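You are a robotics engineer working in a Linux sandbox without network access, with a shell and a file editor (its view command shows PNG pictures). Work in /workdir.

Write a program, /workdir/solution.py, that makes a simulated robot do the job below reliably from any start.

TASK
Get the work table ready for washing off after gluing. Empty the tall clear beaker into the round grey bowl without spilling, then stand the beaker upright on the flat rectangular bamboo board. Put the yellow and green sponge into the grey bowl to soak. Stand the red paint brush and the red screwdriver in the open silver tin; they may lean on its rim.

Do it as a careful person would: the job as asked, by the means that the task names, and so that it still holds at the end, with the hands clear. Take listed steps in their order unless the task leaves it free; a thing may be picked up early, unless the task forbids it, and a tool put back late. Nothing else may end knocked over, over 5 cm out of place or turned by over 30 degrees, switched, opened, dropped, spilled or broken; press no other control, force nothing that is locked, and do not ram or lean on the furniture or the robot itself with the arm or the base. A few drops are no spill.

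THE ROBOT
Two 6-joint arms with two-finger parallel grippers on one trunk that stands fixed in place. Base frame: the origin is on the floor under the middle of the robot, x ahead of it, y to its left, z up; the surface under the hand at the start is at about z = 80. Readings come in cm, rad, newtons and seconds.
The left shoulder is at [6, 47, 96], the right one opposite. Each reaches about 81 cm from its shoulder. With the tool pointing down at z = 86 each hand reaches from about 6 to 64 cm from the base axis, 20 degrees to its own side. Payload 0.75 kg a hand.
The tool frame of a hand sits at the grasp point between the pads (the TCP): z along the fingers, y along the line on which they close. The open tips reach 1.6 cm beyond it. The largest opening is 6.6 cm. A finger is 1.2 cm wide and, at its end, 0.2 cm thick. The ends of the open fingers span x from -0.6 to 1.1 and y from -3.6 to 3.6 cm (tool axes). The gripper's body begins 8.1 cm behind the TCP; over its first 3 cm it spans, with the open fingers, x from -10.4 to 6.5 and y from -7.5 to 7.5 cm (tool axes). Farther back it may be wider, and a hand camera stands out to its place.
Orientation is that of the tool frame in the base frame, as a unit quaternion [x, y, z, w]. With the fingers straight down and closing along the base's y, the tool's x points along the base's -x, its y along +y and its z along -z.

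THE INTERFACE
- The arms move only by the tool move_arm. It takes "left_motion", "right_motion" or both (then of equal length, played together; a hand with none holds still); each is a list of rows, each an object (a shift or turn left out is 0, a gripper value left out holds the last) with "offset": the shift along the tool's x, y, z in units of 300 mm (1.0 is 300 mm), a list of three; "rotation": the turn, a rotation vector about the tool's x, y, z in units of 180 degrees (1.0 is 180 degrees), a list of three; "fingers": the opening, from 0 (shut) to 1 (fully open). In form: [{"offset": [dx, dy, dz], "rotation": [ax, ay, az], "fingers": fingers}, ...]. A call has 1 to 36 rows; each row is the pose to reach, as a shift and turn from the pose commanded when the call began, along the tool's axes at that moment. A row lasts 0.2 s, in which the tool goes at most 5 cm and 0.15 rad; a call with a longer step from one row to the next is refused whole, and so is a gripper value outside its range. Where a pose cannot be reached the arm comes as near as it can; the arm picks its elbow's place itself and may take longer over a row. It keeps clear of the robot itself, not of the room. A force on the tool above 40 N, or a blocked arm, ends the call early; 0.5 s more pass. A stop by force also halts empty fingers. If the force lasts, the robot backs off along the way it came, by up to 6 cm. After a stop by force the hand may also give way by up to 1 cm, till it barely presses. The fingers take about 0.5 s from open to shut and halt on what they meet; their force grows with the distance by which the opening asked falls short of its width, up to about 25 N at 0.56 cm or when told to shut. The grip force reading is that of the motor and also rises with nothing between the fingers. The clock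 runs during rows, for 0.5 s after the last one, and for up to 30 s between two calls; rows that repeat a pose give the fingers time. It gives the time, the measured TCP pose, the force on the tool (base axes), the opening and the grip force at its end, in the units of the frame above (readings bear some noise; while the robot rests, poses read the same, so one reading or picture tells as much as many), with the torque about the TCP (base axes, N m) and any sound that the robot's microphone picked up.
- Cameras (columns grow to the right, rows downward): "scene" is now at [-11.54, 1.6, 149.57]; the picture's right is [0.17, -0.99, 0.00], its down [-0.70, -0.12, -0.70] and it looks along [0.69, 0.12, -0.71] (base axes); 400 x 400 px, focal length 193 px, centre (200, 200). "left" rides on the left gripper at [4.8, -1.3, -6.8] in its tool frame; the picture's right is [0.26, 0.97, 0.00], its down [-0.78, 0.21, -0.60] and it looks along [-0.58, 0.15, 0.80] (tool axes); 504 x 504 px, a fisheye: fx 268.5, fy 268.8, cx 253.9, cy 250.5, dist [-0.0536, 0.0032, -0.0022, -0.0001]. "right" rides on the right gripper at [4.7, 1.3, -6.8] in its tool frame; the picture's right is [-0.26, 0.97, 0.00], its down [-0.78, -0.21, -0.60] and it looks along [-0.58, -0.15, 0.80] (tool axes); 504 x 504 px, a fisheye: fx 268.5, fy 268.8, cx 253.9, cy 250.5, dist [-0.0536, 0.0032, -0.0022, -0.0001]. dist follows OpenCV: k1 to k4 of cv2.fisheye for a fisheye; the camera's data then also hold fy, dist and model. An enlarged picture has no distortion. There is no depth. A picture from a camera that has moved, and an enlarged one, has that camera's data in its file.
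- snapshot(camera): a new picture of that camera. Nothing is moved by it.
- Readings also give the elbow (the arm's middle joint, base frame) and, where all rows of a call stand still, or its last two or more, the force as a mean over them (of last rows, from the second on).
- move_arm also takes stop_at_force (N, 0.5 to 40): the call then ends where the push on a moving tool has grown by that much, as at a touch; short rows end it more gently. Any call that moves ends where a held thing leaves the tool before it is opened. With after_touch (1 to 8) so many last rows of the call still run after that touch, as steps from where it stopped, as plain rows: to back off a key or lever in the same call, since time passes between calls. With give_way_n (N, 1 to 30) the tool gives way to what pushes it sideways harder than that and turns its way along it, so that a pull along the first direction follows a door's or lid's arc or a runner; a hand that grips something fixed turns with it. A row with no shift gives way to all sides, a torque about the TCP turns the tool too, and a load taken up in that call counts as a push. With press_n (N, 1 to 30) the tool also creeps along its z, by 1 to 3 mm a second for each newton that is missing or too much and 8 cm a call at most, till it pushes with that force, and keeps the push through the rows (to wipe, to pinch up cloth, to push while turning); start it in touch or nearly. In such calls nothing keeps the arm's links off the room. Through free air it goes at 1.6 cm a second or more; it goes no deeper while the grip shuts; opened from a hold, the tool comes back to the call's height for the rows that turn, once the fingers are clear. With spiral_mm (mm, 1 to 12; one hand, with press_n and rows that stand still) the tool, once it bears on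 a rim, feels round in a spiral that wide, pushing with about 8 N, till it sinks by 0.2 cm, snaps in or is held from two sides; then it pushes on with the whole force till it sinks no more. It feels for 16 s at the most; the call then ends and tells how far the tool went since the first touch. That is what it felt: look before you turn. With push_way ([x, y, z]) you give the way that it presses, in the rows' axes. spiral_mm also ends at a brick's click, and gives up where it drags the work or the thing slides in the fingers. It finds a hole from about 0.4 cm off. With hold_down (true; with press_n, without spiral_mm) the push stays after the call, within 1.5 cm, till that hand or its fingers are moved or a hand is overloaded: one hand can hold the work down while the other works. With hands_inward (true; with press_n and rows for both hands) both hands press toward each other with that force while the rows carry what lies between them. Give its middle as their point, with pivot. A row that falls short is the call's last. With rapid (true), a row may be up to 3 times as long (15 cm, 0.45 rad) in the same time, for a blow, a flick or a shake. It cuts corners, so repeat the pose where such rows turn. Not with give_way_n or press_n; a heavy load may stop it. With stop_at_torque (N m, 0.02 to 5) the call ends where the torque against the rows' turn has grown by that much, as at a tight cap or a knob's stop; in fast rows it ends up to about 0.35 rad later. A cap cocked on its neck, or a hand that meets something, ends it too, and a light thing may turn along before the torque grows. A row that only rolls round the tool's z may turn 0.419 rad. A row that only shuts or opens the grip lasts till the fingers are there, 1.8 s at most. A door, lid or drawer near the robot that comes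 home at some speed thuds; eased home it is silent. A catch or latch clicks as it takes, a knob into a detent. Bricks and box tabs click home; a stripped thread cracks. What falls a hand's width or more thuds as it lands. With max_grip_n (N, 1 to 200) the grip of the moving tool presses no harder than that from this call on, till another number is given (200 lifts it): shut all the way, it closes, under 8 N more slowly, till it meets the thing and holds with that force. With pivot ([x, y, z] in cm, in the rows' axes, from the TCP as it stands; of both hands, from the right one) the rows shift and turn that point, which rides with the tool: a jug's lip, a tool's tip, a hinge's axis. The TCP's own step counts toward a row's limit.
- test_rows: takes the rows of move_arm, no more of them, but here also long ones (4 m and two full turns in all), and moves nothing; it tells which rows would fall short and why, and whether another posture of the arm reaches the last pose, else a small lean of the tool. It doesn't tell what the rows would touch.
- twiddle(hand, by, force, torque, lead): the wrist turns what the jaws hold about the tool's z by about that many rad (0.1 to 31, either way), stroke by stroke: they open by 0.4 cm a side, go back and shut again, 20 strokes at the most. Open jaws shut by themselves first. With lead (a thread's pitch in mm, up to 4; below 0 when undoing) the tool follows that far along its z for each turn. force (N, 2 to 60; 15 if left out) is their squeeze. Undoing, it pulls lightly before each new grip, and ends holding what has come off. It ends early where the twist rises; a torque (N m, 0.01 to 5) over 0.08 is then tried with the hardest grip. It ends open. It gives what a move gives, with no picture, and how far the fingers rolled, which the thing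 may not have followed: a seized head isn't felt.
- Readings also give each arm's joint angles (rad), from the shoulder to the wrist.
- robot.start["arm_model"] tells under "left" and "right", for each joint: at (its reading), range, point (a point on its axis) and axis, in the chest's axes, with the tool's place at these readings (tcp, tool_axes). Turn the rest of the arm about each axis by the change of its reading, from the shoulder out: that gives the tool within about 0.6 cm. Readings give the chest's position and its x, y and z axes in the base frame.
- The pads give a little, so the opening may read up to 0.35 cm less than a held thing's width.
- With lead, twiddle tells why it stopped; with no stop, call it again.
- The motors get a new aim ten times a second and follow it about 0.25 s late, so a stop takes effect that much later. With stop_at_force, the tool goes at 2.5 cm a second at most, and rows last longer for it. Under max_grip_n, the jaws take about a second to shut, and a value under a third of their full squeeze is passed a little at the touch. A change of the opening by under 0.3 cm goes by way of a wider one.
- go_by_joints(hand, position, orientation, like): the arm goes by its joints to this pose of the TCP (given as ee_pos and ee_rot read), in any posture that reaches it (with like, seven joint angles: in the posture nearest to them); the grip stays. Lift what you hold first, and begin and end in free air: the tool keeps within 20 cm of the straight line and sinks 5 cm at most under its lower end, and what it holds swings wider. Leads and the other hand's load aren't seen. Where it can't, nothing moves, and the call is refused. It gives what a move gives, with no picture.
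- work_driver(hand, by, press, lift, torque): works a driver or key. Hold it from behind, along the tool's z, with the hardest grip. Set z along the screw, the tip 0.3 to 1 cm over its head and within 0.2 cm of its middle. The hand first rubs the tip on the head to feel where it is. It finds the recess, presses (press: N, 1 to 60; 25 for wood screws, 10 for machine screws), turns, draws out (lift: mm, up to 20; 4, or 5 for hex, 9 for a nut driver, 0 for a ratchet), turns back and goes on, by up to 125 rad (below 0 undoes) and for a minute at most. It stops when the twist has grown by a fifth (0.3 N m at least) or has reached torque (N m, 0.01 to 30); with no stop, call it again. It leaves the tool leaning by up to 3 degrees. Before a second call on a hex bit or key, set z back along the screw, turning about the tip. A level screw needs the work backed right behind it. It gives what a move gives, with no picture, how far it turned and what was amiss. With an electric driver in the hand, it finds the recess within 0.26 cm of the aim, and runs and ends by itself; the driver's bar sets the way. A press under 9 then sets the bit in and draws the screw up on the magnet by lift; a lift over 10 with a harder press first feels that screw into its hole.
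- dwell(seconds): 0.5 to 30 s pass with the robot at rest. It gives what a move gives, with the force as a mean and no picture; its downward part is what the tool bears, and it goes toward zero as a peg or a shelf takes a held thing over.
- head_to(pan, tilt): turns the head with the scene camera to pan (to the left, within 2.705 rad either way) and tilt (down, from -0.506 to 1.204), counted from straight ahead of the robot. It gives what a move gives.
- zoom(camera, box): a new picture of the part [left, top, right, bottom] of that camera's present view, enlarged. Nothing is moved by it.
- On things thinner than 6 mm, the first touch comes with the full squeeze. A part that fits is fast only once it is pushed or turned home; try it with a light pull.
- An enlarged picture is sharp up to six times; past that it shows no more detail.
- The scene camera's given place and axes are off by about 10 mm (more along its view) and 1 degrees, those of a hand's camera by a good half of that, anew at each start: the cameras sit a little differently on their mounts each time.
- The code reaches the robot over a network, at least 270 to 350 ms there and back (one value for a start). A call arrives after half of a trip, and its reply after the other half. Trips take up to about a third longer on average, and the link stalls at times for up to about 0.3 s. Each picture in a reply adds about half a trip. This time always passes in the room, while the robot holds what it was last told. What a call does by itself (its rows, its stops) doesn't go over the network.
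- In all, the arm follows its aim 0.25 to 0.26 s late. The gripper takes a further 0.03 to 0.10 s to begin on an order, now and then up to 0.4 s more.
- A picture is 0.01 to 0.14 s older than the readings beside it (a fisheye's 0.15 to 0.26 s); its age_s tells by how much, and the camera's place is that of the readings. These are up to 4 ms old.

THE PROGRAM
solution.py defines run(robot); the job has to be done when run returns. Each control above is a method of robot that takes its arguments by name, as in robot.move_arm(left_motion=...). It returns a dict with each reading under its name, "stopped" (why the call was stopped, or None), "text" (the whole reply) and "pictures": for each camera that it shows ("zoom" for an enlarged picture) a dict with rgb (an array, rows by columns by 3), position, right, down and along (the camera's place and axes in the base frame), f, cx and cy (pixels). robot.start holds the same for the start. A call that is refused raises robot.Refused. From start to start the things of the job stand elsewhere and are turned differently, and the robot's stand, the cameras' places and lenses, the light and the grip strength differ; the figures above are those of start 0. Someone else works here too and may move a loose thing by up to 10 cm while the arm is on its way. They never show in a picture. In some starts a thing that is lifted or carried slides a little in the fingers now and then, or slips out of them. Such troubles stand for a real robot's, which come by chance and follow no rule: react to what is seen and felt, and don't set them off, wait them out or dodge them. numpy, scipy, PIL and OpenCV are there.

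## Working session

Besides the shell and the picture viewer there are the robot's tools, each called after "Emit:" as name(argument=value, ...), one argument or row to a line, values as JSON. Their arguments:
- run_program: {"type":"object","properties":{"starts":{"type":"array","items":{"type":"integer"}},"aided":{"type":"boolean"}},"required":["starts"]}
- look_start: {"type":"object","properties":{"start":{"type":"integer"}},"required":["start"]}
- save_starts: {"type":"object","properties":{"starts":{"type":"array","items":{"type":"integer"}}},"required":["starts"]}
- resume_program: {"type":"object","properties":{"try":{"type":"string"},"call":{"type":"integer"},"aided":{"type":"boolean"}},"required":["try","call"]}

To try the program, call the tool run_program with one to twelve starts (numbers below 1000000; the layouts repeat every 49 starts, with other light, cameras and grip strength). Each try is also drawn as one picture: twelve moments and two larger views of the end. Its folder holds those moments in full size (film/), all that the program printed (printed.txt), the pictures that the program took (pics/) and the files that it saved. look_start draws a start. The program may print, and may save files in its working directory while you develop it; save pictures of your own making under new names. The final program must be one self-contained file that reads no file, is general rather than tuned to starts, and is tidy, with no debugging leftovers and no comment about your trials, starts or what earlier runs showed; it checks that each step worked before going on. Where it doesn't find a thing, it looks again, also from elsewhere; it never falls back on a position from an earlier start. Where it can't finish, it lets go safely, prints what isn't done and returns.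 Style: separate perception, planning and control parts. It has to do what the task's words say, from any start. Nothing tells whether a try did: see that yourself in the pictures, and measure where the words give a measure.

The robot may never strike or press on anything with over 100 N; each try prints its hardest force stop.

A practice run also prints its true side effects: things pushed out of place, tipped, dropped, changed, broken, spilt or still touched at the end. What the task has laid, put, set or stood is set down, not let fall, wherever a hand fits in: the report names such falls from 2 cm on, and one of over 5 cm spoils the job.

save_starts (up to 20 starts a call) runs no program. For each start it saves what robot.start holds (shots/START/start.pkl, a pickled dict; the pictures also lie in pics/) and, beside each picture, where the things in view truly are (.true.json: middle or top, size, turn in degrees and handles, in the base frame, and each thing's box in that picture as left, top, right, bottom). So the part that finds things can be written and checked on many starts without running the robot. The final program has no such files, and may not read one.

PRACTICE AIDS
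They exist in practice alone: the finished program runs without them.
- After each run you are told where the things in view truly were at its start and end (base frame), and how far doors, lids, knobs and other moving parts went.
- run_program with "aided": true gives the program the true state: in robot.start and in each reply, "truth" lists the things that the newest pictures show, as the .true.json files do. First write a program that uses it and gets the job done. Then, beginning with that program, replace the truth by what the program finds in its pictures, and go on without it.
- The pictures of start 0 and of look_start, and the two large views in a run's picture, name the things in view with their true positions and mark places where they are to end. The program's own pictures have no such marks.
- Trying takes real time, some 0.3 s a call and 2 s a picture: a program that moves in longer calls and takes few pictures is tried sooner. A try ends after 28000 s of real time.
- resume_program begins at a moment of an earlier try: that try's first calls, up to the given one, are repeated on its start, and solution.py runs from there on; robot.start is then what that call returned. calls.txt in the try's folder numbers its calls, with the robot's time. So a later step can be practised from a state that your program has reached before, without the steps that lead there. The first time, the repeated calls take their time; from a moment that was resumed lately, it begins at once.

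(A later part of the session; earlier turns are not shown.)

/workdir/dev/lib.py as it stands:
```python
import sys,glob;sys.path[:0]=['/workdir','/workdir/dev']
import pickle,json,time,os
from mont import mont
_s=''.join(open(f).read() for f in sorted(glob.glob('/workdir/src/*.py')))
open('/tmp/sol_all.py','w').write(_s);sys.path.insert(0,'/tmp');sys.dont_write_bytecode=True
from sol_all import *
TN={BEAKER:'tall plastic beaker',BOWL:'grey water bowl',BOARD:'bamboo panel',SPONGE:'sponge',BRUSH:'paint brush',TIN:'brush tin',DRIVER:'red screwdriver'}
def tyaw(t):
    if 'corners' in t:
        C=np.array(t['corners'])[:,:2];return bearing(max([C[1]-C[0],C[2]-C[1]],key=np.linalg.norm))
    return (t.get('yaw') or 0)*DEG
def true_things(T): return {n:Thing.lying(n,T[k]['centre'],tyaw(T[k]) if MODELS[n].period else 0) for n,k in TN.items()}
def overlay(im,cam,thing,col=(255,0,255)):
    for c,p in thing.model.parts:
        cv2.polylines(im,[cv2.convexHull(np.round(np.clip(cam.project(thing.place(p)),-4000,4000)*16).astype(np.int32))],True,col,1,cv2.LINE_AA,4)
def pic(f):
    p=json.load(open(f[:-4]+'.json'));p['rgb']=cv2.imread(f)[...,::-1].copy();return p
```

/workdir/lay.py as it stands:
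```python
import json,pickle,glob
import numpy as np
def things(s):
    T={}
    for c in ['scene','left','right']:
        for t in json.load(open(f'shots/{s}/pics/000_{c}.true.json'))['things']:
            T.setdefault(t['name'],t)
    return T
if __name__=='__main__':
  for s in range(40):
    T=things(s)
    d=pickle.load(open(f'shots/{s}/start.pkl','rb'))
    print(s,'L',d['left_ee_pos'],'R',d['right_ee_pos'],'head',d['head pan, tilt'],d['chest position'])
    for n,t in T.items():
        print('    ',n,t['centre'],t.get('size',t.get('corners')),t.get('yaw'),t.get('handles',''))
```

```bash
cd /workdir && cat src/a_geometry.py src/b_models.py
```

```text
"""Clear the gluing table: empty the beaker, soak the sponge, stand the two tools in the tin.

Lengths are in cm, angles in rad, places in the robot's base frame.
Parts: geometry and models, perception, planning, control, and the job itself.
"""
import time
from collections import namedtuple
from dataclasses import dataclass, field, replace
from functools import partial
from itertools import combinations, product

import cv2
import numpy as np
from scipy.optimize import least_squares
from scipy.spatial.transform import Rotation

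# ======================================================================================
# Geometry and models
# ======================================================================================

TABLE = 80.0
DEG = np.pi / 180
UP = np.array([0.0, 0.0, 1.0])


class Trouble(Exception):
    """A step did not go as planned; the message tells what was seen or felt."""


def unit(v):
    v = np.asarray(v, float)
    return v / (np.linalg.norm(v, axis=-1, keepdims=True) + 1e-12)


def heading(angle):
    return np.array([np.cos(angle), np.sin(angle), 0.0])


def bearing(v):
    return float(np.arctan2(v[1], v[0]))


def wrap(angle, period=2 * np.pi):
    return (angle + period / 2) % period - period / 2


def at_height(point, z):
    return np.array([point[0], point[1], z], float)


def rot_x(a):
    c, s = np.cos(a), np.sin(a)
    return np.array([[1, 0, 0], [0, c, -s], [0, s, c]])


def rot_y(a):
    c, s = np.cos(a), np.sin(a)
    return np.array([[c, 0, s], [0, 1, 0], [-s, 0, c]])


def rot_z(a):
    c, s = np.cos(a), np.sin(a)
    return np.array([[c, -s, 0], [s, c, 0], [0, 0, 1]])


def turn_of(vector):
    return cv2.Rodrigues(np.asarray(vector, float))[0]


def vector_of(turn):
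    return cv2.Rodrigues(np.ascontiguousarray(turn))[0].ravel()


def drum(low, low_radius, high, high_radius):
    """Corners of an upright cone section."""
    spokes = np.array([heading(a) for a in np.arange(0, 360, 15) * DEG])
    return np.vstack([spokes * r + UP * z for z, r in
                      zip(np.linspace(low, high, 4), np.linspace(low_radius, high_radius, 4))])


def slab(length, width, low, high, bevel):
    """Corners of a flat block with cut corners."""
    x, y = length / 2, width / 2
    quarter = [(x, 0), (x, y - bevel), (x - bevel, y), (x / 2, y), (0, y)]
    return np.array([(i * u, j * v, z) for (u, v), i, j, z in product(quarter, (-1, 1), (-1, 1), (low, high))])


def shank(colour, *sections):
    """Convex pieces of a long part, from its sections (place along it, half width, half height)."""
    angles = np.arange(22.5, 360, 45) * DEG
    rings = [np.column_stack([np.full(8, x), 1.08 * w * np.cos(angles), 1.08 * h * np.sin(angles)])
             for x, w, h in sections]
    return [(colour, np.vstack(pair)) for pair in zip(rings, rings[1:])]


@dataclass
class Model:
    """A kind of thing about its middle: size, convex parts by colour, and the ways it can lie."""
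    size: tuple
    parts: list
    period: float = 0.0             # the turn after which it looks the same; 0 if it is round
    foot_radius: float = 0.0        # of open vessels only
    rolls: tuple = (0.0,)
    least_match: float = 0.6


BEAKER, BOWL, BOARD, SPONGE = "beaker", "bowl", "board", "sponge"
BRUSH, DRIVER, TIN = "paint brush", "screwdriver", "tin"
HOLDER = {BEAKER: BOARD, SPONGE: BOWL, BRUSH: TIN, DRIVER: TIN}

MODELS = {
    BOWL: Model((14.4, 14.4, 6.0), [("slate", drum(-3, 6.3, 3, 7.15))], foot_radius=6.1),
    BOARD: Model((20.0, 14.0, 1.9), [("bamboo", slab(20, 14, -0.6, 0.95, 0.1))], np.pi),
    TIN: Model((7.3, 7.3, 8.5), [("dark", drum(4.25, 3.5, 4.25, 3.5)), ("steel", drum(-4.25, 3.6, 4.1, 3.6))],
               foot_radius=3.6, least_match=0.76),
    SPONGE: Model((9.0, 6.0, 3.2), [("green", slab(9, 6, 0.9, 1.6, 0.5)), ("yellow", slab(9, 6, -1.6, 0.9, 0.5))],
                  np.pi, rolls=(0.0, np.pi, np.pi / 2, -np.pi / 2)),
    BRUSH: Model((16.5, 3.8, 1.2),
                 shank("red", (-8.25, 0.35, 0.3), (-7.6, 0.8, 0.45), (-6.4, 1.0, 0.5), (-2.6, 0.55, 0.4),
                       (-1.4, 0.8, 0.45), (1.25, 1.7, 0.55))
                 + shank(None, (1.3, 1.85, 0.6), (3.9, 1.85, 0.6))
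                 + shank("dark", (4.0, 1.85, 0.5), (6.1, 1.9, 0.45), (8.2, 1.9, 0.3)), 2 * np.pi),
    DRIVER: Model((13.5, 2.3, 2.2),
                  shank("pink", (-6.75, 0.8, 0.8), (-6.2, 1.1, 1.1), (-1.2, 1.12, 1.12), (1.25, 0.9, 0.9))
                  + shank("thin", (1.5, 0.35, 0.35), (4.1, 0.27, 0.27), (6.7, 0.25, 0.25)), 2 * np.pi),
    BEAKER: Model((9.0, 9.0, 12.0), [("water", drum(-4.9, 3.7, -3.15, 3.8)), (None, drum(-6, 3.75, 6, 4.5))],
                  foot_radius=3.75),
}


@dataclass
class Thing:
    """A thing with its pose, in the base frame or, while it is held, in the hand's."""
    name: str
    middle: np.ndarray
    axes: np.ndarray

    @classmethod
    def lying(cls, name, place, yaw=0.0, roll=0.0, on=TABLE):
        axes = rot_z(yaw) @ rot_x(roll)
        return cls(name, at_height(place, on + np.abs(axes[2]) @ MODELS[name].size / 2), axes)

    @property
    def model(self):
        return MODELS[self.name]

    @property
    def half(self):
        return np.array(self.model.size) / 2

    @property
    def top(self):
        return self.middle[2] + np.abs(self.axes[2]) @ self.half

    @property
    def yaw(self):
        return bearing(self.axes[:, 0])

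    def place(self, points):
        return self.middle + np.asarray(points) @ self.axes.T

    def skin(self):
        return self.place(np.vstack([corners for _, corners in self.model.parts]))

    def nudged(self, shift=(0, 0, 0), turn=(0, 0, 0)):
        return Thing(self.name, self.middle + shift, turn_of(turn) @ self.axes)

    def in_hand(self, tcp, axes):
        return Thing(self.name, axes.T @ (self.middle - tcp), axes.T @ self.axes)

    def in_room(self, tcp, axes):
        return Thing(self.name, tcp + axes @ self.middle, axes @ self.axes)

    def apart_from(self, other):
        """How far its farthest point lies from where it does in another pose on the table."""
        turn = abs(wrap(self.yaw - other.yaw, self.model.period)) if self.model.period else 0.0
        return np.linalg.norm(self.middle - other.middle) + turn * self.half[0]

    def distance(self, points):
        """Distance of points from a vessel's wall, or from the box round any other thing."""
        local, half = (points - self.middle) @ self.axes, self.half
        if self.model.foot_radius:
            foot = np.array([self.model.foot_radius, -half[2]])
            wall = half[1:] - foot
            section = np.stack([np.hypot(local[..., 0], local[..., 1]), local[..., 2]], -1) - foot
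            along = np.clip(section @ wall / (wall @ wall), 0, 1)
            return np.linalg.norm(section - along[..., None] * wall, axis=-1)
        beyond = np.abs(local) - half
        return np.linalg.norm(np.maximum(beyond, 0), axis=-1) + np.minimum(beyond.max(-1), 0)


class ArmModel:
    """Kinematics and bulk of one arm; `q` are its six joint angles."""
    UPPER, FORE, HAND, BEND = 30.594, 30.0, 19.98, 0.1974
    EASY, REACH = 55.0, 59.0        # spans from shoulder to wrist; beyond EASY, friction reads as a high force
    OPEN, TIP = 6.6, 1.6
    LIMITS = np.array([[-1.9, 1.9], [-1.6, 1.2], [0.3, 3.0], [-1.5, 1.5], [-1.75, 2.15], [-3.0, 3.0]])
    FINGERS = np.array([(i * x, j * y, z, radius) for i, j, (x, y, z, radius) in product((-1, 1), (-1, 1), [
        (0.2, 0.25, 1.1, 0.5), (0.45, 0.4, -0.2, 0.75), (0.9, 0.7, -1.8, 0.95), (1.25, 0.95, -3.5, 1.25),
        (1.6, 1.15, -5.3, 1.5), (0.9, 1.15, -7.2, 1.6)])])
    BODY = np.array([(x, y, -9.6, 2.0) for x, y in product((-1.6, 1.6), (-6, -3, 0, 3, 6))]
                    + [(5.2, -1.5, -7.6, 1.9), (-5.5, 0, -12, 3), (-9.2, 0, -12.2, 3.2), (0, 0, -14, 4.2)])

    def __init__(self, side):
        self.side = side
        self.mirror = 1 if side == "left" else -1
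        self.shoulder = np.array([6.0, 47.0 * self.mirror, 96.0])
        self.signs = np.array([-self.mirror, 1, 1, -self.mirror, 1, -self.mirror])

    def chain(self, q):
        """Elbow, wrist, TCP and the tool's axes."""
        q = q * self.signs
        swing = rot_z(q[0])
        forearm = swing @ rot_y(q[1] + q[2])
        axes = forearm @ rot_z(q[3]) @ rot_y(q[4]) @ rot_z(q[5])
        elbow = self.shoulder + self.UPPER * swing @ rot_y(q[1] + self.BEND)[:, 2]
        wrist = elbow + self.FORE * forearm[:, 2]
        return elbow, wrist, wrist + self.HAND * axes[:, 2], axes

    def pose(self, q):
        return self.chain(q)[2:]

    def joints(self, tcp, axes):
        """The elbow-up posture with an unflipped wrist for a pose, or None."""
        wrist = tcp - self.HAND * axes[:, 2] - self.shoulder
        span = np.linalg.norm(wrist)
        if not 15 < span < self.REACH + 0.6:
            return None
        swing, slope = bearing(wrist), np.arccos(wrist[2] / span)
        upper = slope - np.arccos((self.UPPER ** 2 + span ** 2 - self.FORE ** 2) / (2 * self.UPPER * span))
        fore = slope + np.arccos((self.FORE ** 2 + span ** 2 - self.UPPER ** 2) / (2 * self.FORE * span))
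        rest = (rot_z(swing) @ rot_y(fore)).T @ axes
        twist = wrap(bearing(rest[:, 2]), np.pi) if abs(rest[1, 2]) > 1e-7 else 0.0
        rest = rot_z(-twist) @ rest
        q = self.signs * [swing, upper - self.BEND, fore - upper + self.BEND, twist,
                          np.arctan2(rest[0, 2], rest[2, 2]), np.arctan2(rest[1, 0], rest[1, 1])]
        return q if ((q > self.LIMITS[:, 0]) & (q < self.LIMITS[:, 1])).all() else None

    def span(self, tcp, axes):
        return np.linalg.norm(tcp - self.HAND * axes[:, 2] - self.shoulder)

    def drawn_in(self, tcp, axes, span=0.0):
        """The TCP, moved level toward the shoulder till the arm's span is this one or an easy one."""
        wrist = tcp - self.HAND * axes[:, 2] - self.shoulder
        level, span = at_height(wrist, 0), np.clip(span, self.EASY, self.REACH + 0.5)
        return tcp - max(np.linalg.norm(level) - np.sqrt(max(span ** 2 - wrist[2] ** 2, 0)), 0) * unit(level)

    def shifted(self, tcp, axes, offset, turn):
        """A pose moved, swinging along with the arm, and turned about the fingertips."""
        swung = rot_z(bearing(tcp + offset - self.shoulder) - bearing(tcp - self.shoulder)) @ axes
        turned = turn_of(turn) @ swung
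        return tcp + offset + self.TIP * (swung - turned)[:, 2], turned

    def in_plane(self, tcp, pitch=0.0, roll=0.0):
        """Tool axes with the fingers in the arm's plane, raised outward by `pitch` from straight down."""
        return rot_z(bearing(tcp - self.shoulder)) @ rot_y(np.pi - pitch) @ rot_z(roll)

    def balls(self, q, width):
        """Middles and radii of balls that cover the arm, those of the fingers first."""
        elbow, wrist, tcp, axes = self.chain(q)
        hand = np.vstack([self.FINGERS, self.BODY * [1, self.mirror, 1, 1]])
        hand[:len(self.FINGERS), 1] += np.sign(self.FINGERS[:, 1]) * width / 2
        links = np.vstack([np.linspace(wrist, elbow, 9), np.linspace(elbow, self.shoulder, 9)[1:5]])
        return (np.vstack([tcp + hand[:, :3] @ axes.T, links]),
                np.concatenate([hand[:, 3], np.full(len(links), 4.2)]))
```

```bash
cd /workdir; export OMP_NUM_THREADS=1 OPENBLAS_NUM_THREADS=1; time (for k in 0 1; do timeout 500 python3 dev/t5.py $(seq $k 2 48) > /tmp/t5_$k.txt 2>&1 & done; wait); cat /tmp/t5_[01].txt | sort -n
```

```text
0  |  |  | 
1  |  |  | 
2  | HAUL l(-30,0)5.3 s55.0[-6.2  5. ] |  |  | 
3  | l(-12,0)2.0 s55.4>0.3 s55.0 |  | 
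4  | HAUL l(-40,0)5.9 s55.0[-9.2  7.7] |  |  | 
5  |  |  | 
6  |  |  | 
7  | HAUL l(-20,0)4.0 s55.0[-3.4  3.7] |  |  | 
8  |  |  | 
9  | l(24,0)5.0 s56.0>0.8 s55.7 5s |  | 
10  |  |  | 
11  | l(-30,0)3.8 s55.4>0.6 s54.8 5s |  | 
12  |  | r(-30,0)5.3 s55.6>1.1 s45.0 | 
13  | l(-30,0)4.0 s55.6>0.7 s55.3 3s | l(0,0)2.0 s55.2>1.8 s55.7 | 
14  | HAUL l(-30,0)5.4 s54.1[-5.9  5.4] |  |  | 
15  |  | l(-24,0)5.0 s56.4>0.7 s55.5 | r(0,0)3.1 s55.0>1.7 s46.8
16  | HAUL l(-20,0)4.0 s54.6[-3.5  3.6] |  |  | 
17  |  |  | 
18  |  |  | 
19  |  |  | 
20  | HAUL l(-20,0)5.0 s54.1[-3.5  3.5] |  |  | 
21  |  | r(-12,0)3.0 s55.0>0.0 s42.0 | 
22  |  |  | 
23  | l(-30,0)4.2 s55.0>1.0 s55.0 7s |  | 
24  | l(-18,0)2.2 s55.0>0.3 s54.0 |  | 
25  |  |  | 
26  | HAUL l(-20,0)3.9 s53.8[-3.9  3.1] |  |  | 
27  |  |  | 
28  | l(-18,0)2.6 s55.9>0.3 s52.3 |  | 
29  |  |  | 
30  |  |  | 
31  | HAUL l(-30,0)5.7 s54.6[-6.3  4.9] |  |  | 
32  |  |  | 
33  |  | r(-24,0)2.6 s55.0>0.1 s44.0 | 
34  | HAUL r(-40,0)18.7 s54.9[-3.8 -3.3] | HAUL l(-60,0)12.3 s55.1[-7.6  9.3] | l(18,0)6.0 s55.0>4.2 s56.0 53s |  | 
35  | l(18,0)2.8 s55.6>0.3 s55.0 |  | 
36  |  |  | r(0,0)3.9 s50.3>3.0 s40.9 2s
37  | l(6,0)3.5 s53.0>0.9 s55.2 2s |  | r(-6,0)4.1 s55.0>1.7 s41.2
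38  | HAUL l(-50,0)6.0 s54.7[-8.2  8.8] |  |  | 
39  | HAUL l(-50,0)6.3 s52.3[-9.2  7.7] |  |  | r(-18,-6)4.7 s56.2>0.0 s41.1
40  | l(-12,0)2.1 s56.2>0.2 s55.0 |  | 
41  |  |  | 
42  |  |  | 
43  | HAUL l(-20,0)3.9 s55.0[-3.6  3.4] |  |  | 
44  | l(-24,0)3.8 s55.8>1.0 s55.1 8s |  | 
45  |  | r(-12,6)3.8 s55.0>0.0 s40.9 | 
46  | HAUL l(-50,0)7.0 s54.1[-8.7  8.3] |  | r(0,0)2.8 s50.4>0.0 s37.2 | 
47  |  |  | 
48  |  | r(-24,0)5.1 s52.2>0.1 s45.0 | 
real	2m19.328s
user	3m20.236s
sys	0m0.593s
```

Emit:
run_program(
  starts=[3082,3084,3200,3201,3202,3203,3204,3205,3206,3207,3208,3209],
)

```text
start 3082: the program ran to its end; ended at 363 s after 181 calls; force stops 0; side effects: none; picture: runs/059_start3082/film.png
truly, at the start (base frame, cm): tall plastic beaker middle [42.2, 12.3, 86.0], turned -19.0 degrees; grey water bowl middle [60.0, 20.0, 83.0], turned -90.0 degrees; bamboo panel middle [49.3, 38.3, 80.9], turned -15.0 degrees; sponge middle [46.8, -0.9, 81.6]; paint brush middle [42.3, -17.8, 80.6], turned -163.0 degrees; brush tin middle [57.3, -20.2, 84.2], turned 29.0 degrees; grey sander stand middle [76.7, 171.6, 37.5], turned -90.0 degrees; red screwdriver middle [53.9, -33.1, 81.1], turned 41.0 degrees
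truly, at the end (base frame, cm): tall plastic beaker middle [48.7, 38.4, 87.9], turned 113.0 degrees; grey water bowl middle [60.0, 20.0, 83.0], turned -90.0 degrees; bamboo panel middle [49.3, 38.3, 80.9], turned -15.0 degrees; sponge middle [60.0, 19.2, 82.0]; paint brush middle [59.5, -18.3, 87.9], turned -139.0 degrees; brush tin middle [57.7, -20.0, 84.2], turned 29.0 degrees; grey sander stand middle [76.7, 171.6, 37.5], turned -90.0 degrees; red screwdriver middle [58.1, -20.7, 86.4], turned -162.0 degrees; front parallel clamp handle middle [36.3, 62.7, 84.4], turned to 0.0 degrees (shut -2880.0, open 2880.0); side parallel clamp jaw middle [27.0, 72.4, 88.6], slid to 62.63 (shut 0.0, open 66.0)
truly, parts that move: long trigger clamp release button slides from 0 (shut) to 5 (open) mm: -0 at the start, -0 to -0 on the way, -0 at the end; long trigger clamp trigger turns from 0 (shut) to 22 (open) degrees: -0 at the start, -0 to -0 on the way, -0 at the end; long trigger clamp jaw slides from 0 (shut) to 610 (open) mm: 444.8 at the start, 444.8 to 444.8 on the way, 444.8 at the end; front parallel clamp handle turns from -2880 (shut) to 2880 (open) degrees: 0 at the start, 0 to 0 on the way, 0 at the end; side parallel clamp release button slides from 0 (shut) to 5 (open) mm: -0 at the start, -0 to -0 on the way, -0 at the end; front parallel clamp release button slides from 0 (shut) to 5 (open) mm: -0 at the start, -0 to -0 on the way, -0 at the end; side parallel clamp jaw slides from 0 (shut) to 660 (open) mm: 626.3 at the start, 626.3 to 626.3 on the way, 626.3 at the end; green trigger clamp jaw slides from 0 (shut) to 150 (open) mm: 120 at the start, 120 to 120 on the way, 120 at the end
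The job is done.

start 3084: the program ran to its end; ended at 406 s after 200 calls; force stops 0; side effects: none; picture: runs/059_start3084/film.png
truly, at the start (base frame, cm): tall plastic beaker middle [44.9, 19.8, 86.0], turned -125.0 degrees; grey water bowl middle [60.0, 20.0, 83.0], turned -90.0 degrees; bamboo panel middle [58.2, 39.6, 80.9], turned 84.0 degrees; sponge middle [54.6, 0.9, 81.6]; paint brush middle [50.9, -21.5, 80.6], turned -4.0 degrees; brush tin middle [46.9, -12.2, 84.2], turned 9.0 degrees; grey sander stand middle [76.7, 171.6, 37.5], turned -90.0 degrees; red screwdriver middle [44.3, -39.4, 81.1], turned -100.0 degrees
truly, at the end (base frame, cm): tall plastic beaker middle [58.5, 39.1, 87.9], turned 109.0 degrees; grey water bowl middle [60.0, 20.0, 83.0], turned -90.0 degrees; bamboo panel middle [58.2, 39.6, 80.9], turned 84.0 degrees; sponge middle [60.2, 19.6, 82.0]; paint brush middle [49.0, -9.9, 87.7], turned -131.0 degrees; brush tin middle [47.4, -11.7, 84.2], turned 9.0 degrees; grey sander stand middle [76.7, 171.6, 37.5], turned -90.0 degrees; red screwdriver middle [48.1, -12.8, 86.6], turned -159.0 degrees; front parallel clamp handle middle [36.3, 62.7, 84.4], turned to 0.0 degrees (shut -2880.0, open 2880.0); side parallel clamp jaw middle [27.0, 72.4, 88.6], slid to 62.63 (shut 0.0, open 66.0)
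truly, parts that move: long trigger clamp jaw slides from 0 (shut) to 610 (open) mm: 444.8 at the start, 444.8 to 444.8 on the way, 444.8 at the end; front parallel clamp handle turns from -2880 (shut) to 2880 (open) degrees: 0 at the start, 0 to 0 on the way, 0 at the end; front parallel clamp release button slides from 0 (shut) to 5 (open) mm: -0 at the start, -0 to -0 on the way, -0 at the end; side parallel clamp release button slides from 0 (shut) to 5 (open) mm: -0 at the start, -0 to -0 on the way, -0 at the end; side parallel clamp jaw slides from 0 (shut) to 660 (open) mm: 626.3 at the start, 626.3 to 626.3 on the way, 626.3 at the end; green trigger clamp jaw slides from 0 (shut) to 150 (open) mm: 120 at the start, 120 to 120 on the way, 120 at the end; green trigger clamp trigger turns from 0 (shut) to 22 (open) degrees: -0 at the start, -0 to -0 on the way, -0 at the end; green trigger clamp release button slides from 0 (shut) to 5 (open) mm: -0 at the start, -0 to -0 on the way, -0 at the end
Trouble: the left arm stopped (left hand): the held thing left the tool; the commanded pose is now the measured one.
Trouble: the left arm stopped (left hand): the held thing left the tool; the commanded pose is now the measured one.
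Trouble: the left arm stopped (left hand): the held thing left the tool; the commanded pose is now the measured one.
The job is done.

start 3200: the program ran to its end; ended at 330 s after 177 calls; force stops 0; side effects: none; picture: runs/059_start3200/film.png
truly, at the start (base frame, cm): tall plastic beaker middle [44.5, 22.9, 86.0], turned -112.0 degrees; grey water bowl middle [60.0, 30.0, 83.0], turned -90.0 degrees; bamboo panel middle [55.5, 46.3, 80.9], turned -2.0 degrees; sponge middle [49.3, 10.8, 81.6]; paint brush middle [42.7, 0.3, 80.6], turned 163.0 degrees; brush tin middle [57.2, -8.1, 84.2], turned 3.0 degrees; grey sander stand middle [76.7, 181.6, 37.5], turned -90.0 degrees; red screwdriver middle [54.2, -20.5, 81.1], turned -45.0 degrees
truly, at the end (base frame, cm): tall plastic beaker middle [55.3, 46.0, 87.9], turned -13.0 degrees; grey water bowl middle [60.0, 30.0, 83.0], turned -90.0 degrees; bamboo panel middle [55.5, 46.3, 80.9], turned -2.0 degrees; sponge middle [60.2, 29.7, 82.0]; paint brush middle [57.0, -5.6, 87.6], turned -71.0 degrees; brush tin middle [57.7, -7.8, 84.2], turned -6.0 degrees; grey sander stand middle [76.7, 181.6, 37.5], turned -90.0 degrees; red screwdriver middle [58.7, -8.3, 86.5], turned -131.0 degrees
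truly, parts that move: long trigger clamp trigger turns from 0 (shut) to 22 (open) degrees: -0 at the start, -0 to -0 on the way, -0 at the end; green trigger clamp jaw slides from 0 (shut) to 150 (open) mm: 120 at the start, 120 to 120 on the way, 120 at the end; green trigger clamp trigger turns from 0 (shut) to 22 (open) degrees: -0 at the start, -0 to -0 on the way, -0 at the end; green trigger clamp release button slides from 0 (shut) to 5 (open) mm: -0 at the start, -0 to -0 on the way, -0 at the end; front parallel clamp handle turns from -2880 (shut) to 2880 (open) degrees: 0 at the start, 0 to 0 on the way, 0 at the end; front parallel clamp release button slides from 0 (shut) to 5 (open) mm: -0 at the start, -0 to -0 on the way, -0 at the end; long trigger clamp jaw slides from 0 (shut) to 610 (open) mm: 444.8 at the start, 444.8 to 444.8 on the way, 444.8 at the end
The job is done.

start 3201: the program ran to its end; ended at 353 s after 182 calls; force stops 0; side effects: none; picture: runs/059_start3201/film.png
truly, at the start (base frame, cm): tall plastic beaker middle [40.4, 24.0, 86.0], turned -76.0 degrees; grey water bowl middle [55.0, 25.0, 83.0], turned -90.0 degrees; bamboo panel middle [48.3, 44.8, 80.9], turned 177.0 degrees; sponge middle [45.9, 5.5, 81.6]; paint brush middle [40.8, -24.8, 80.6], turned 130.0 degrees; brush tin middle [52.3, -10.8, 84.2], turned -137.0 degrees; red screwdriver middle [53.9, -31.6, 81.1], turned -61.0 degrees; maple glue block middle [62.0, 5.0, 81.6], turned 0.0 degrees
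truly, at the end (base frame, cm): tall plastic beaker middle [48.3, 44.7, 87.9], turned -46.0 degrees; grey water bowl middle [55.0, 25.0, 83.0], turned -90.0 degrees; bamboo panel middle [48.3, 44.8, 80.9], turned 177.0 degrees; sponge middle [54.5, 24.8, 82.0]; paint brush middle [54.7, -8.6, 87.9], turned -138.0 degrees; brush tin middle [52.9, -10.3, 84.2], turned -138.0 degrees; red screwdriver middle [52.8, -10.3, 86.6], turned -139.0 degrees; front parallel clamp handle middle [31.3, 67.7, 84.4], turned to 0.0 degrees (shut -2880.0, open 2880.0)
truly, parts that move: front parallel clamp handle turns from -2880 (shut) to 2880 (open) degrees: 0 at the start, 0 to 0 on the way, 0 at the end; green trigger clamp jaw slides from 0 (shut) to 150 (open) mm: 120 at the start, 120 to 120 on the way, 120 at the end; green trigger clamp trigger turns from 0 (shut) to 22 (open) degrees: -0 at the start, -0 to -0 on the way, -0 at the end; green trigger clamp release button slides from 0 (shut) to 5 (open) mm: -0 at the start, -0 to -0 on the way, -0 at the end
The job is done.

start 3202: the program ran to its end; ended at 340 s after 210 calls; force stops 0; side effects: none; picture: runs/059_start3202/film.png
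truly, at the start (base frame, cm): tall plastic beaker middle [40.3, 28.2, 86.0], turned -3.0 degrees; grey water bowl middle [55.0, 30.0, 83.0], turned -90.0 degrees; bamboo panel middle [38.4, 48.3, 80.9], turned -17.0 degrees; sponge middle [43.2, 12.5, 81.6]; paint brush middle [34.6, -8.9, 80.6], turned -121.0 degrees; brush tin middle [46.2, -10.6, 84.2], turned 173.0 degrees; red screwdriver middle [49.3, -30.9, 81.1], turned -164.0 degrees
truly, at the end (base frame, cm): tall plastic beaker middle [38.3, 48.1, 87.9], turned 30.0 degrees; grey water bowl middle [55.0, 30.0, 83.0], turned -90.0 degrees; bamboo panel middle [38.4, 48.3, 80.9], turned -17.0 degrees; sponge middle [54.9, 30.2, 82.0]; paint brush middle [48.2, -8.2, 87.9], turned -130.0 degrees; brush tin middle [46.6, -10.2, 84.2], turned 173.0 degrees; red screwdriver middle [46.7, -10.4, 86.5], turned -138.0 degrees
truly, parts that move: green trigger clamp jaw slides from 0 (shut) to 150 (open) mm: 120 at the start, 120 to 120 on the way, 120 at the end; green trigger clamp trigger turns from 0 (shut) to 22 (open) degrees: -0 at the start, -0 to -0 on the way, -0 at the end; green trigger clamp release button slides from 0 (shut) to 5 (open) mm: -0 at the start, -0 to -0 on the way, -0 at the end; front parallel clamp handle turns from -2880 (shut) to 2880 (open) degrees: 0 at the start, 0 to 0 on the way, 0 at the end; front parallel clamp release button slides from 0 (shut) to 5 (open) mm: -0 at the start, -0 to -0 on the way, -0 at the end; front parallel clamp jaw slides from 0 (shut) to 600 (open) mm: 444.9 at the start, 444.9 to 444.9 on the way, 444.9 at the end; side parallel clamp jaw slides from 0 (shut) to 660 (open) mm: 626.3 at the start, 626.3 to 626.3 on the way, 626.3 at the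 end; vice jaw slides from 0 (shut) to 80 (open) mm: -0 at the start, -0 to -0 on the way, -0 at the end
The job is done.

start 3203: the program ran to its end; ended at 340 s after 171 calls; force stops 0; side effects: none; picture: runs/059_start3203/film.png
truly, at the start (base frame, cm): tall plastic beaker middle [36.3, 18.2, 86.0], turned -107.0 degrees; grey water bowl middle [55.0, 25.0, 83.0], turned -90.0 degrees; bamboo panel middle [45.7, 42.4, 80.9], turned 7.0 degrees; sponge middle [40.6, 4.5, 81.6]; paint brush middle [36.5, -4.9, 80.6], turned -4.0 degrees; brush tin middle [53.0, -11.4, 84.2], turned -116.0 degrees; red screwdriver middle [45.8, -25.5, 81.1], turned 102.0 degrees
truly, at the end (base frame, cm): tall plastic beaker middle [45.4, 42.1, 87.9], turned -69.0 degrees; grey water bowl middle [55.0, 25.0, 83.0], turned -90.0 degrees; bamboo panel middle [45.7, 42.4, 80.9], turned 7.0 degrees; sponge middle [54.8, 25.0, 82.0]; paint brush middle [55.4, -9.2, 87.8], turned -137.0 degrees; brush tin middle [53.7, -10.8, 84.2], turned -116.0 degrees; red screwdriver middle [54.2, -11.9, 86.5], turned -164.0 degrees; front parallel clamp handle middle [31.3, 67.7, 84.4], turned to 0.0 degrees (shut -2880.0, open 2880.0)
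truly, parts that move: front parallel clamp handle turns from -2880 (shut) to 2880 (open) degrees: 0 at the start, 0 to 0 on the way, 0 at the end; green trigger clamp jaw slides from 0 (shut) to 150 (open) mm: 120 at the start, 120 to 120 on the way, 120 at the end; green trigger clamp trigger turns from 0 (shut) to 22 (open) degrees: -0 at the start, -0 to -0 on the way, -0 at the end; green trigger clamp release button slides from 0 (shut) to 5 (open) mm: -0 at the start, -0 to -0 on the way, -0 at the end
The job is done.

start 3204: the program ran to its end; ended at 366 s after 199 calls; force stops 0; side effects: none; picture: runs/059_start3204/film.png
truly, at the start (base frame, cm): tall plastic beaker middle [38.4, 20.1, 86.0], turned 123.0 degrees; grey water bowl middle [55.0, 25.0, 83.0], turned -90.0 degrees; bamboo panel middle [43.0, 40.0, 80.9], turned 0.0 degrees; sponge middle [40.1, 8.6, 81.6]; paint brush middle [33.3, -18.8, 80.6], turned 91.0 degrees; brush tin middle [49.3, -9.7, 84.2], turned 29.0 degrees; red screwdriver middle [53.0, -24.8, 81.1], turned 62.0 degrees
truly, at the end (base frame, cm): tall plastic beaker middle [42.9, 39.8, 87.9], turned 155.0 degrees; grey water bowl middle [55.0, 25.0, 83.0], turned -90.0 degrees; bamboo panel middle [43.0, 40.0, 80.9], turned 0.0 degrees; sponge middle [55.0, 24.9, 82.0]; paint brush middle [51.9, -7.7, 87.9], turned -142.0 degrees; brush tin middle [50.0, -9.3, 84.2], turned 31.0 degrees; red screwdriver middle [50.0, -9.5, 86.5], turned -148.0 degrees; front parallel clamp handle middle [31.3, 67.7, 84.4], turned to 0.0 degrees (shut -2880.0, open 2880.0)
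truly, parts that move: long trigger clamp jaw slides from 0 (shut) to 610 (open) mm: 444.8 at the start, 444.8 to 444.8 on the way, 444.8 at the end; front parallel clamp handle turns from -2880 (shut) to 2880 (open) degrees: 0 at the start, 0 to 0 on the way, 0 at the end; green trigger clamp jaw slides from 0 (shut) to 150 (open) mm: 120 at the start, 120 to 120 on the way, 120 at the end; green trigger clamp trigger turns from 0 (shut) to 22 (open) degrees: -0 at the start, -0 to -0 on the way, -0 at the end; green trigger clamp release button slides from 0 (shut) to 5 (open) mm: -0 at the start, -0 to -0 on the way, -0 at the end; front parallel clamp release button slides from 0 (shut) to 5 (open) mm: -0 at the start, -0 to -0 on the way, -0 at the end
Trouble: the paint brush is no longer between the fingers.
The job is done.

start 3205: the program ran to its end; ended at 363 s after 181 calls; force stops 0; side effects: none; picture: runs/059_start3205/film.png
truly, at the start (base frame, cm): tall plastic beaker middle [45.7, 21.4, 86.0], turned -14.0 degrees; grey water bowl middle [60.0, 25.0, 83.0], turned -90.0 degrees; bamboo panel middle [54.7, 43.6, 80.9], turned 166.0 degrees; sponge middle [46.3, 6.6, 81.6]; paint brush middle [46.7, -4.7, 80.6], turned -5.0 degrees; brush tin middle [56.2, -15.1, 84.2], turned 153.0 degrees; grey sander stand middle [76.8, 176.6, 37.5], turned -90.0 degrees; red screwdriver middle [44.0, -28.8, 81.1], turned -133.0 degrees
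truly, at the end (base frame, cm): tall plastic beaker middle [54.7, 43.3, 87.9], turned 125.0 degrees; grey water bowl middle [60.0, 25.0, 83.0], turned -90.0 degrees; bamboo panel middle [54.7, 43.6, 80.9], turned 166.0 degrees; sponge middle [60.7, 25.2, 82.0]; paint brush middle [58.6, -13.5, 88.0], turned -149.0 degrees; brush tin middle [56.5, -14.9, 84.2], turned 154.0 degrees; grey sander stand middle [76.8, 176.6, 37.5], turned -90.0 degrees; red screwdriver middle [56.3, -14.8, 86.6], turned -143.0 degrees; front parallel clamp handle middle [36.3, 67.7, 84.4], turned to 0.0 degrees (shut -2880.0, open 2880.0)
truly, parts that move: front parallel clamp handle turns from -2880 (shut) to 2880 (open) degrees: 0 at the start, 0 to 0 on the way, 0 at the end; green trigger clamp jaw slides from 0 (shut) to 150 (open) mm: 120 at the start, 120 to 120 on the way, 120 at the end; green trigger clamp trigger turns from 0 (shut) to 22 (open) degrees: -0 at the start, -0 to -0 on the way, -0 at the end; green trigger clamp release button slides from 0 (shut) to 5 (open) mm: -0 at the start, -0 to -0 on the way, -0 at the end; front parallel clamp release button slides from 0 (shut) to 5 (open) mm: -0 at the start, -0 to -0 on the way, -0 at the end
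The job is done.

start 3206: the program ran to its end; ended at 336 s after 180 calls; force stops 0; side effects: none; picture: runs/059_start3206/film.png
truly, at the start (base frame, cm): tall plastic beaker middle [37.4, 25.2, 86.0], turned 86.0 degrees; grey water bowl middle [55.0, 25.0, 83.0], turned -90.0 degrees; bamboo panel middle [37.8, 42.6, 80.9], turned -170.0 degrees; sponge middle [38.5, 11.6, 81.6]; paint brush middle [42.4, -8.2, 80.6], turned -116.0 degrees; brush tin middle [53.0, -9.0, 84.2], turned -90.0 degrees; grey sander stand middle [71.8, 176.6, 37.5], turned -90.0 degrees; red screwdriver middle [51.0, -21.8, 81.1], turned 165.0 degrees
truly, at the end (base frame, cm): tall plastic beaker middle [37.5, 42.8, 87.9], turned 110.0 degrees; grey water bowl middle [55.0, 25.0, 83.0], turned -90.0 degrees; bamboo panel middle [37.8, 42.6, 80.9], turned -170.0 degrees; sponge middle [55.1, 24.8, 82.0]; paint brush middle [55.4, -6.9, 87.9], turned -137.0 degrees; brush tin middle [53.6, -8.5, 84.2], turned -89.0 degrees; red screwdriver middle [54.0, -9.2, 86.5], turned -158.0 degrees; front parallel clamp handle middle [31.3, 67.7, 84.4], turned to 0.0 degrees (shut -2880.0, open 2880.0)
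truly, parts that move: long trigger clamp trigger turns from 0 (shut) to 22 (open) degrees: -0 at the start, -0 to -0 on the way, -0 at the end; long trigger clamp jaw slides from 0 (shut) to 610 (open) mm: 444.8 at the start, 444.8 to 444.8 on the way, 444.8 at the end; front parallel clamp handle turns from -2880 (shut) to 2880 (open) degrees: 0 at the start, 0 to 0 on the way, 0 at the end; green trigger clamp jaw slides from 0 (shut) to 150 (open) mm: 120 at the start, 120 to 120 on the way, 120 at the end; green trigger clamp trigger turns from 0 (shut) to 22 (open) degrees: -0 at the start, -0 to -0 on the way, -0 at the end; green trigger clamp release button slides from 0 (shut) to 5 (open) mm: -0 at the start, -0 to -0 on the way, -0 at the end; front parallel clamp release button slides from 0 (shut) to 5 (open) mm: -0 at the start, -0 to -0 on the way, -0 at the end; front parallel clamp jaw slides from 0 (shut) to 600 (open) mm: 444.9 at the start, 444.9 to 444.9 on the way, 444.9 at the end
The job is done.

start 3207: the program ran to its end; ended at 326 s after 172 calls; force stops 0; side effects: none; picture: runs/059_start3207/film.png
truly, at the start (base frame, cm): tall plastic beaker middle [38.2, 26.9, 86.0], turned -80.0 degrees; grey water bowl middle [55.0, 25.0, 83.0], turned -90.0 degrees; bamboo panel middle [50.6, 44.3, 80.9], turned 9.0 degrees; sponge middle [49.2, 8.6, 81.6]; paint brush middle [38.6, -6.0, 80.6], turned -129.0 degrees; brush tin middle [52.6, -18.3, 84.2], turned -125.0 degrees; red screwdriver middle [46.0, -35.9, 81.1], turned -135.0 degrees
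truly, at the end (base frame, cm): tall plastic beaker middle [50.2, 44.0, 87.9], turned -62.0 degrees; grey water bowl middle [55.0, 25.0, 83.0], turned -90.0 degrees; bamboo panel middle [50.6, 44.3, 80.9], turned 9.0 degrees; sponge middle [54.8, 24.0, 82.0]; paint brush middle [55.2, -16.8, 87.9], turned -150.0 degrees; brush tin middle [53.1, -18.0, 84.2], turned -125.0 degrees; red screwdriver middle [53.0, -18.0, 86.6], turned -150.0 degrees; front parallel clamp handle middle [31.3, 67.7, 84.4], turned to 0.0 degrees (shut -2880.0, open 2880.0)
truly, parts that move: long trigger clamp jaw slides from 0 (shut) to 610 (open) mm: 444.8 at the start, 444.8 to 444.8 on the way, 444.8 at the end; front parallel clamp handle turns from -2880 (shut) to 2880 (open) degrees: 0 at the start, 0 to 0 on the way, 0 at the end; green trigger clamp jaw slides from 0 (shut) to 150 (open) mm: 120 at the start, 120 to 120 on the way, 120 at the end; green trigger clamp trigger turns from 0 (shut) to 22 (open) degrees: -0 at the start, -0 to -0 on the way, -0 at the end; green trigger clamp release button slides from 0 (shut) to 5 (open) mm: -0 at the start, -0 to -0 on the way, -0 at the end; vice jaw slides from 0 (shut) to 80 (open) mm: -0 at the start, -0 to -0 on the way, -0 at the end
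The job is done.

start 3208: the program ran to its end; ended at 337 s after 175 calls; force stops 0; side effects: none; picture: runs/059_start3208/film.png
truly, at the start (base frame, cm): tall plastic beaker middle [38.8, 15.9, 86.0], turned -91.0 degrees; grey water bowl middle [60.0, 20.0, 83.0], turned -90.0 degrees; bamboo panel middle [43.8, 39.6, 80.9], turned 177.0 degrees; sponge middle [45.8, 2.6, 81.6]; paint brush middle [45.4, -19.1, 80.6], turned 39.0 degrees; brush tin middle [58.0, -14.0, 84.2], turned -90.0 degrees; red screwdriver middle [39.3, -33.0, 81.1], turned -135.0 degrees
truly, at the end (base frame, cm): tall plastic beaker middle [43.4, 38.9, 87.9], turned -46.0 degrees; grey water bowl middle [60.0, 20.0, 83.0], turned -90.0 degrees; bamboo panel middle [43.8, 39.6, 80.9], turned 177.0 degrees; sponge middle [60.3, 20.0, 82.0]; paint brush middle [60.7, -12.3, 88.0], turned -146.0 degrees; brush tin middle [58.6, -13.6, 84.2], turned -89.0 degrees; grey sander stand middle [76.8, 171.6, 37.5], turned -90.0 degrees; red screwdriver middle [58.7, -14.0, 86.5], turned -151.0 degrees; long trigger clamp jaw middle [31.3, 72.9, 107.8], slid to 44.48 (shut 0.0, open 61.0); front parallel clamp handle middle [36.3, 62.7, 84.4], turned to 0.0 degrees (shut -2880.0, open 2880.0); side parallel clamp jaw middle [27.0, 72.4, 88.6], slid to 62.63 (shut 0.0, open 66.0)
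truly, parts that move: long trigger clamp trigger turns from 0 (shut) to 22 (open) degrees: -0 at the start, -0 to -0 on the way, -0 at the end; long trigger clamp jaw slides from 0 (shut) to 610 (open) mm: 444.8 at the start, 444.8 to 444.8 on the way, 444.8 at the end; front parallel clamp handle turns from -2880 (shut) to 2880 (open) degrees: 0 at the start, 0 to 0 on the way, 0 at the end; side parallel clamp release button slides from 0 (shut) to 5 (open) mm: -0 at the start, -0 to -0 on the way, -0 at the end; front parallel clamp release button slides from 0 (shut) to 5 (open) mm: -0 at the start, -0 to -0 on the way, -0 at the end; side parallel clamp jaw slides from 0 (shut) to 660 (open) mm: 626.3 at the start, 626.3 to 626.3 on the way, 626.3 at the end; green trigger clamp jaw slides from 0 (shut) to 150 (open) mm: 120 at the start, 120 to 120 on the way, 120 at the end; green trigger clamp trigger turns from 0 (shut) to 22 (open) degrees: -0 at the start, -0 to -0 on the way, -0 at the end
The job is done.

start 3209: the program ran to its end; ended at 325 s after 169 calls; force stops 0; side effects: none; picture: runs/059_start3209/film.png
truly, at the start (base frame, cm): tall plastic beaker middle [35.1, 18.8, 86.0], turned 68.0 degrees; grey water bowl middle [55.0, 25.0, 83.0], turned -90.0 degrees; bamboo panel middle [35.4, 36.3, 80.9], turned 88.0 degrees; sponge middle [49.9, 8.5, 81.6]; paint brush middle [46.2, -17.3, 80.6], turned 11.0 degrees; brush tin middle [45.6, -7.4, 84.2], turned -140.0 degrees; red screwdriver middle [54.6, -36.1, 81.1], turned -71.0 degrees
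truly, at the end (base frame, cm): tall plastic beaker middle [34.7, 36.1, 87.9], turned 88.0 degrees; grey water bowl middle [55.0, 25.0, 83.0], turned -90.0 degrees; bamboo panel middle [35.4, 36.3, 80.9], turned 88.0 degrees; sponge middle [54.7, 23.9, 82.3]; paint brush middle [47.9, -5.5, 87.5], turned -139.0 degrees; brush tin middle [46.3, -6.8, 84.2], turned -138.0 degrees; red screwdriver middle [45.9, -7.4, 86.8], turned -142.0 degrees; front parallel clamp handle middle [31.3, 67.7, 84.4], turned to 0.0 degrees (shut -2880.0, open 2880.0)
truly, parts that move: long trigger clamp jaw slides from 0 (shut) to 610 (open) mm: 444.8 at the start, 444.8 to 444.8 on the way, 444.8 at the end; front parallel clamp handle turns from -2880 (shut) to 2880 (open) degrees: 0 at the start, 0 to 0 on the way, 0 at the end; green trigger clamp jaw slides from 0 (shut) to 150 (open) mm: 120 at the start, 120 to 120 on the way, 120 at the end; green trigger clamp trigger turns from 0 (shut) to 22 (open) degrees: -0 at the start, -0 to -0 on the way, -0 at the end; green trigger clamp release button slides from 0 (shut) to 5 (open) mm: -0 at the start, -0 to -0 on the way, -0 at the end; front parallel clamp release button slides from 0 (shut) to 5 (open) mm: -0 at the start, -0 to -0 on the way, -0 at the end; front parallel clamp jaw slides from 0 (shut) to 600 (open) mm: 444.9 at the start, 444.9 to 444.9 on the way, 444.9 at the end; vice jaw slides from 0 (shut) to 80 (open) mm: -0 at the start, -0 to -0 on the way, -0 at the end
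The job is done.
```

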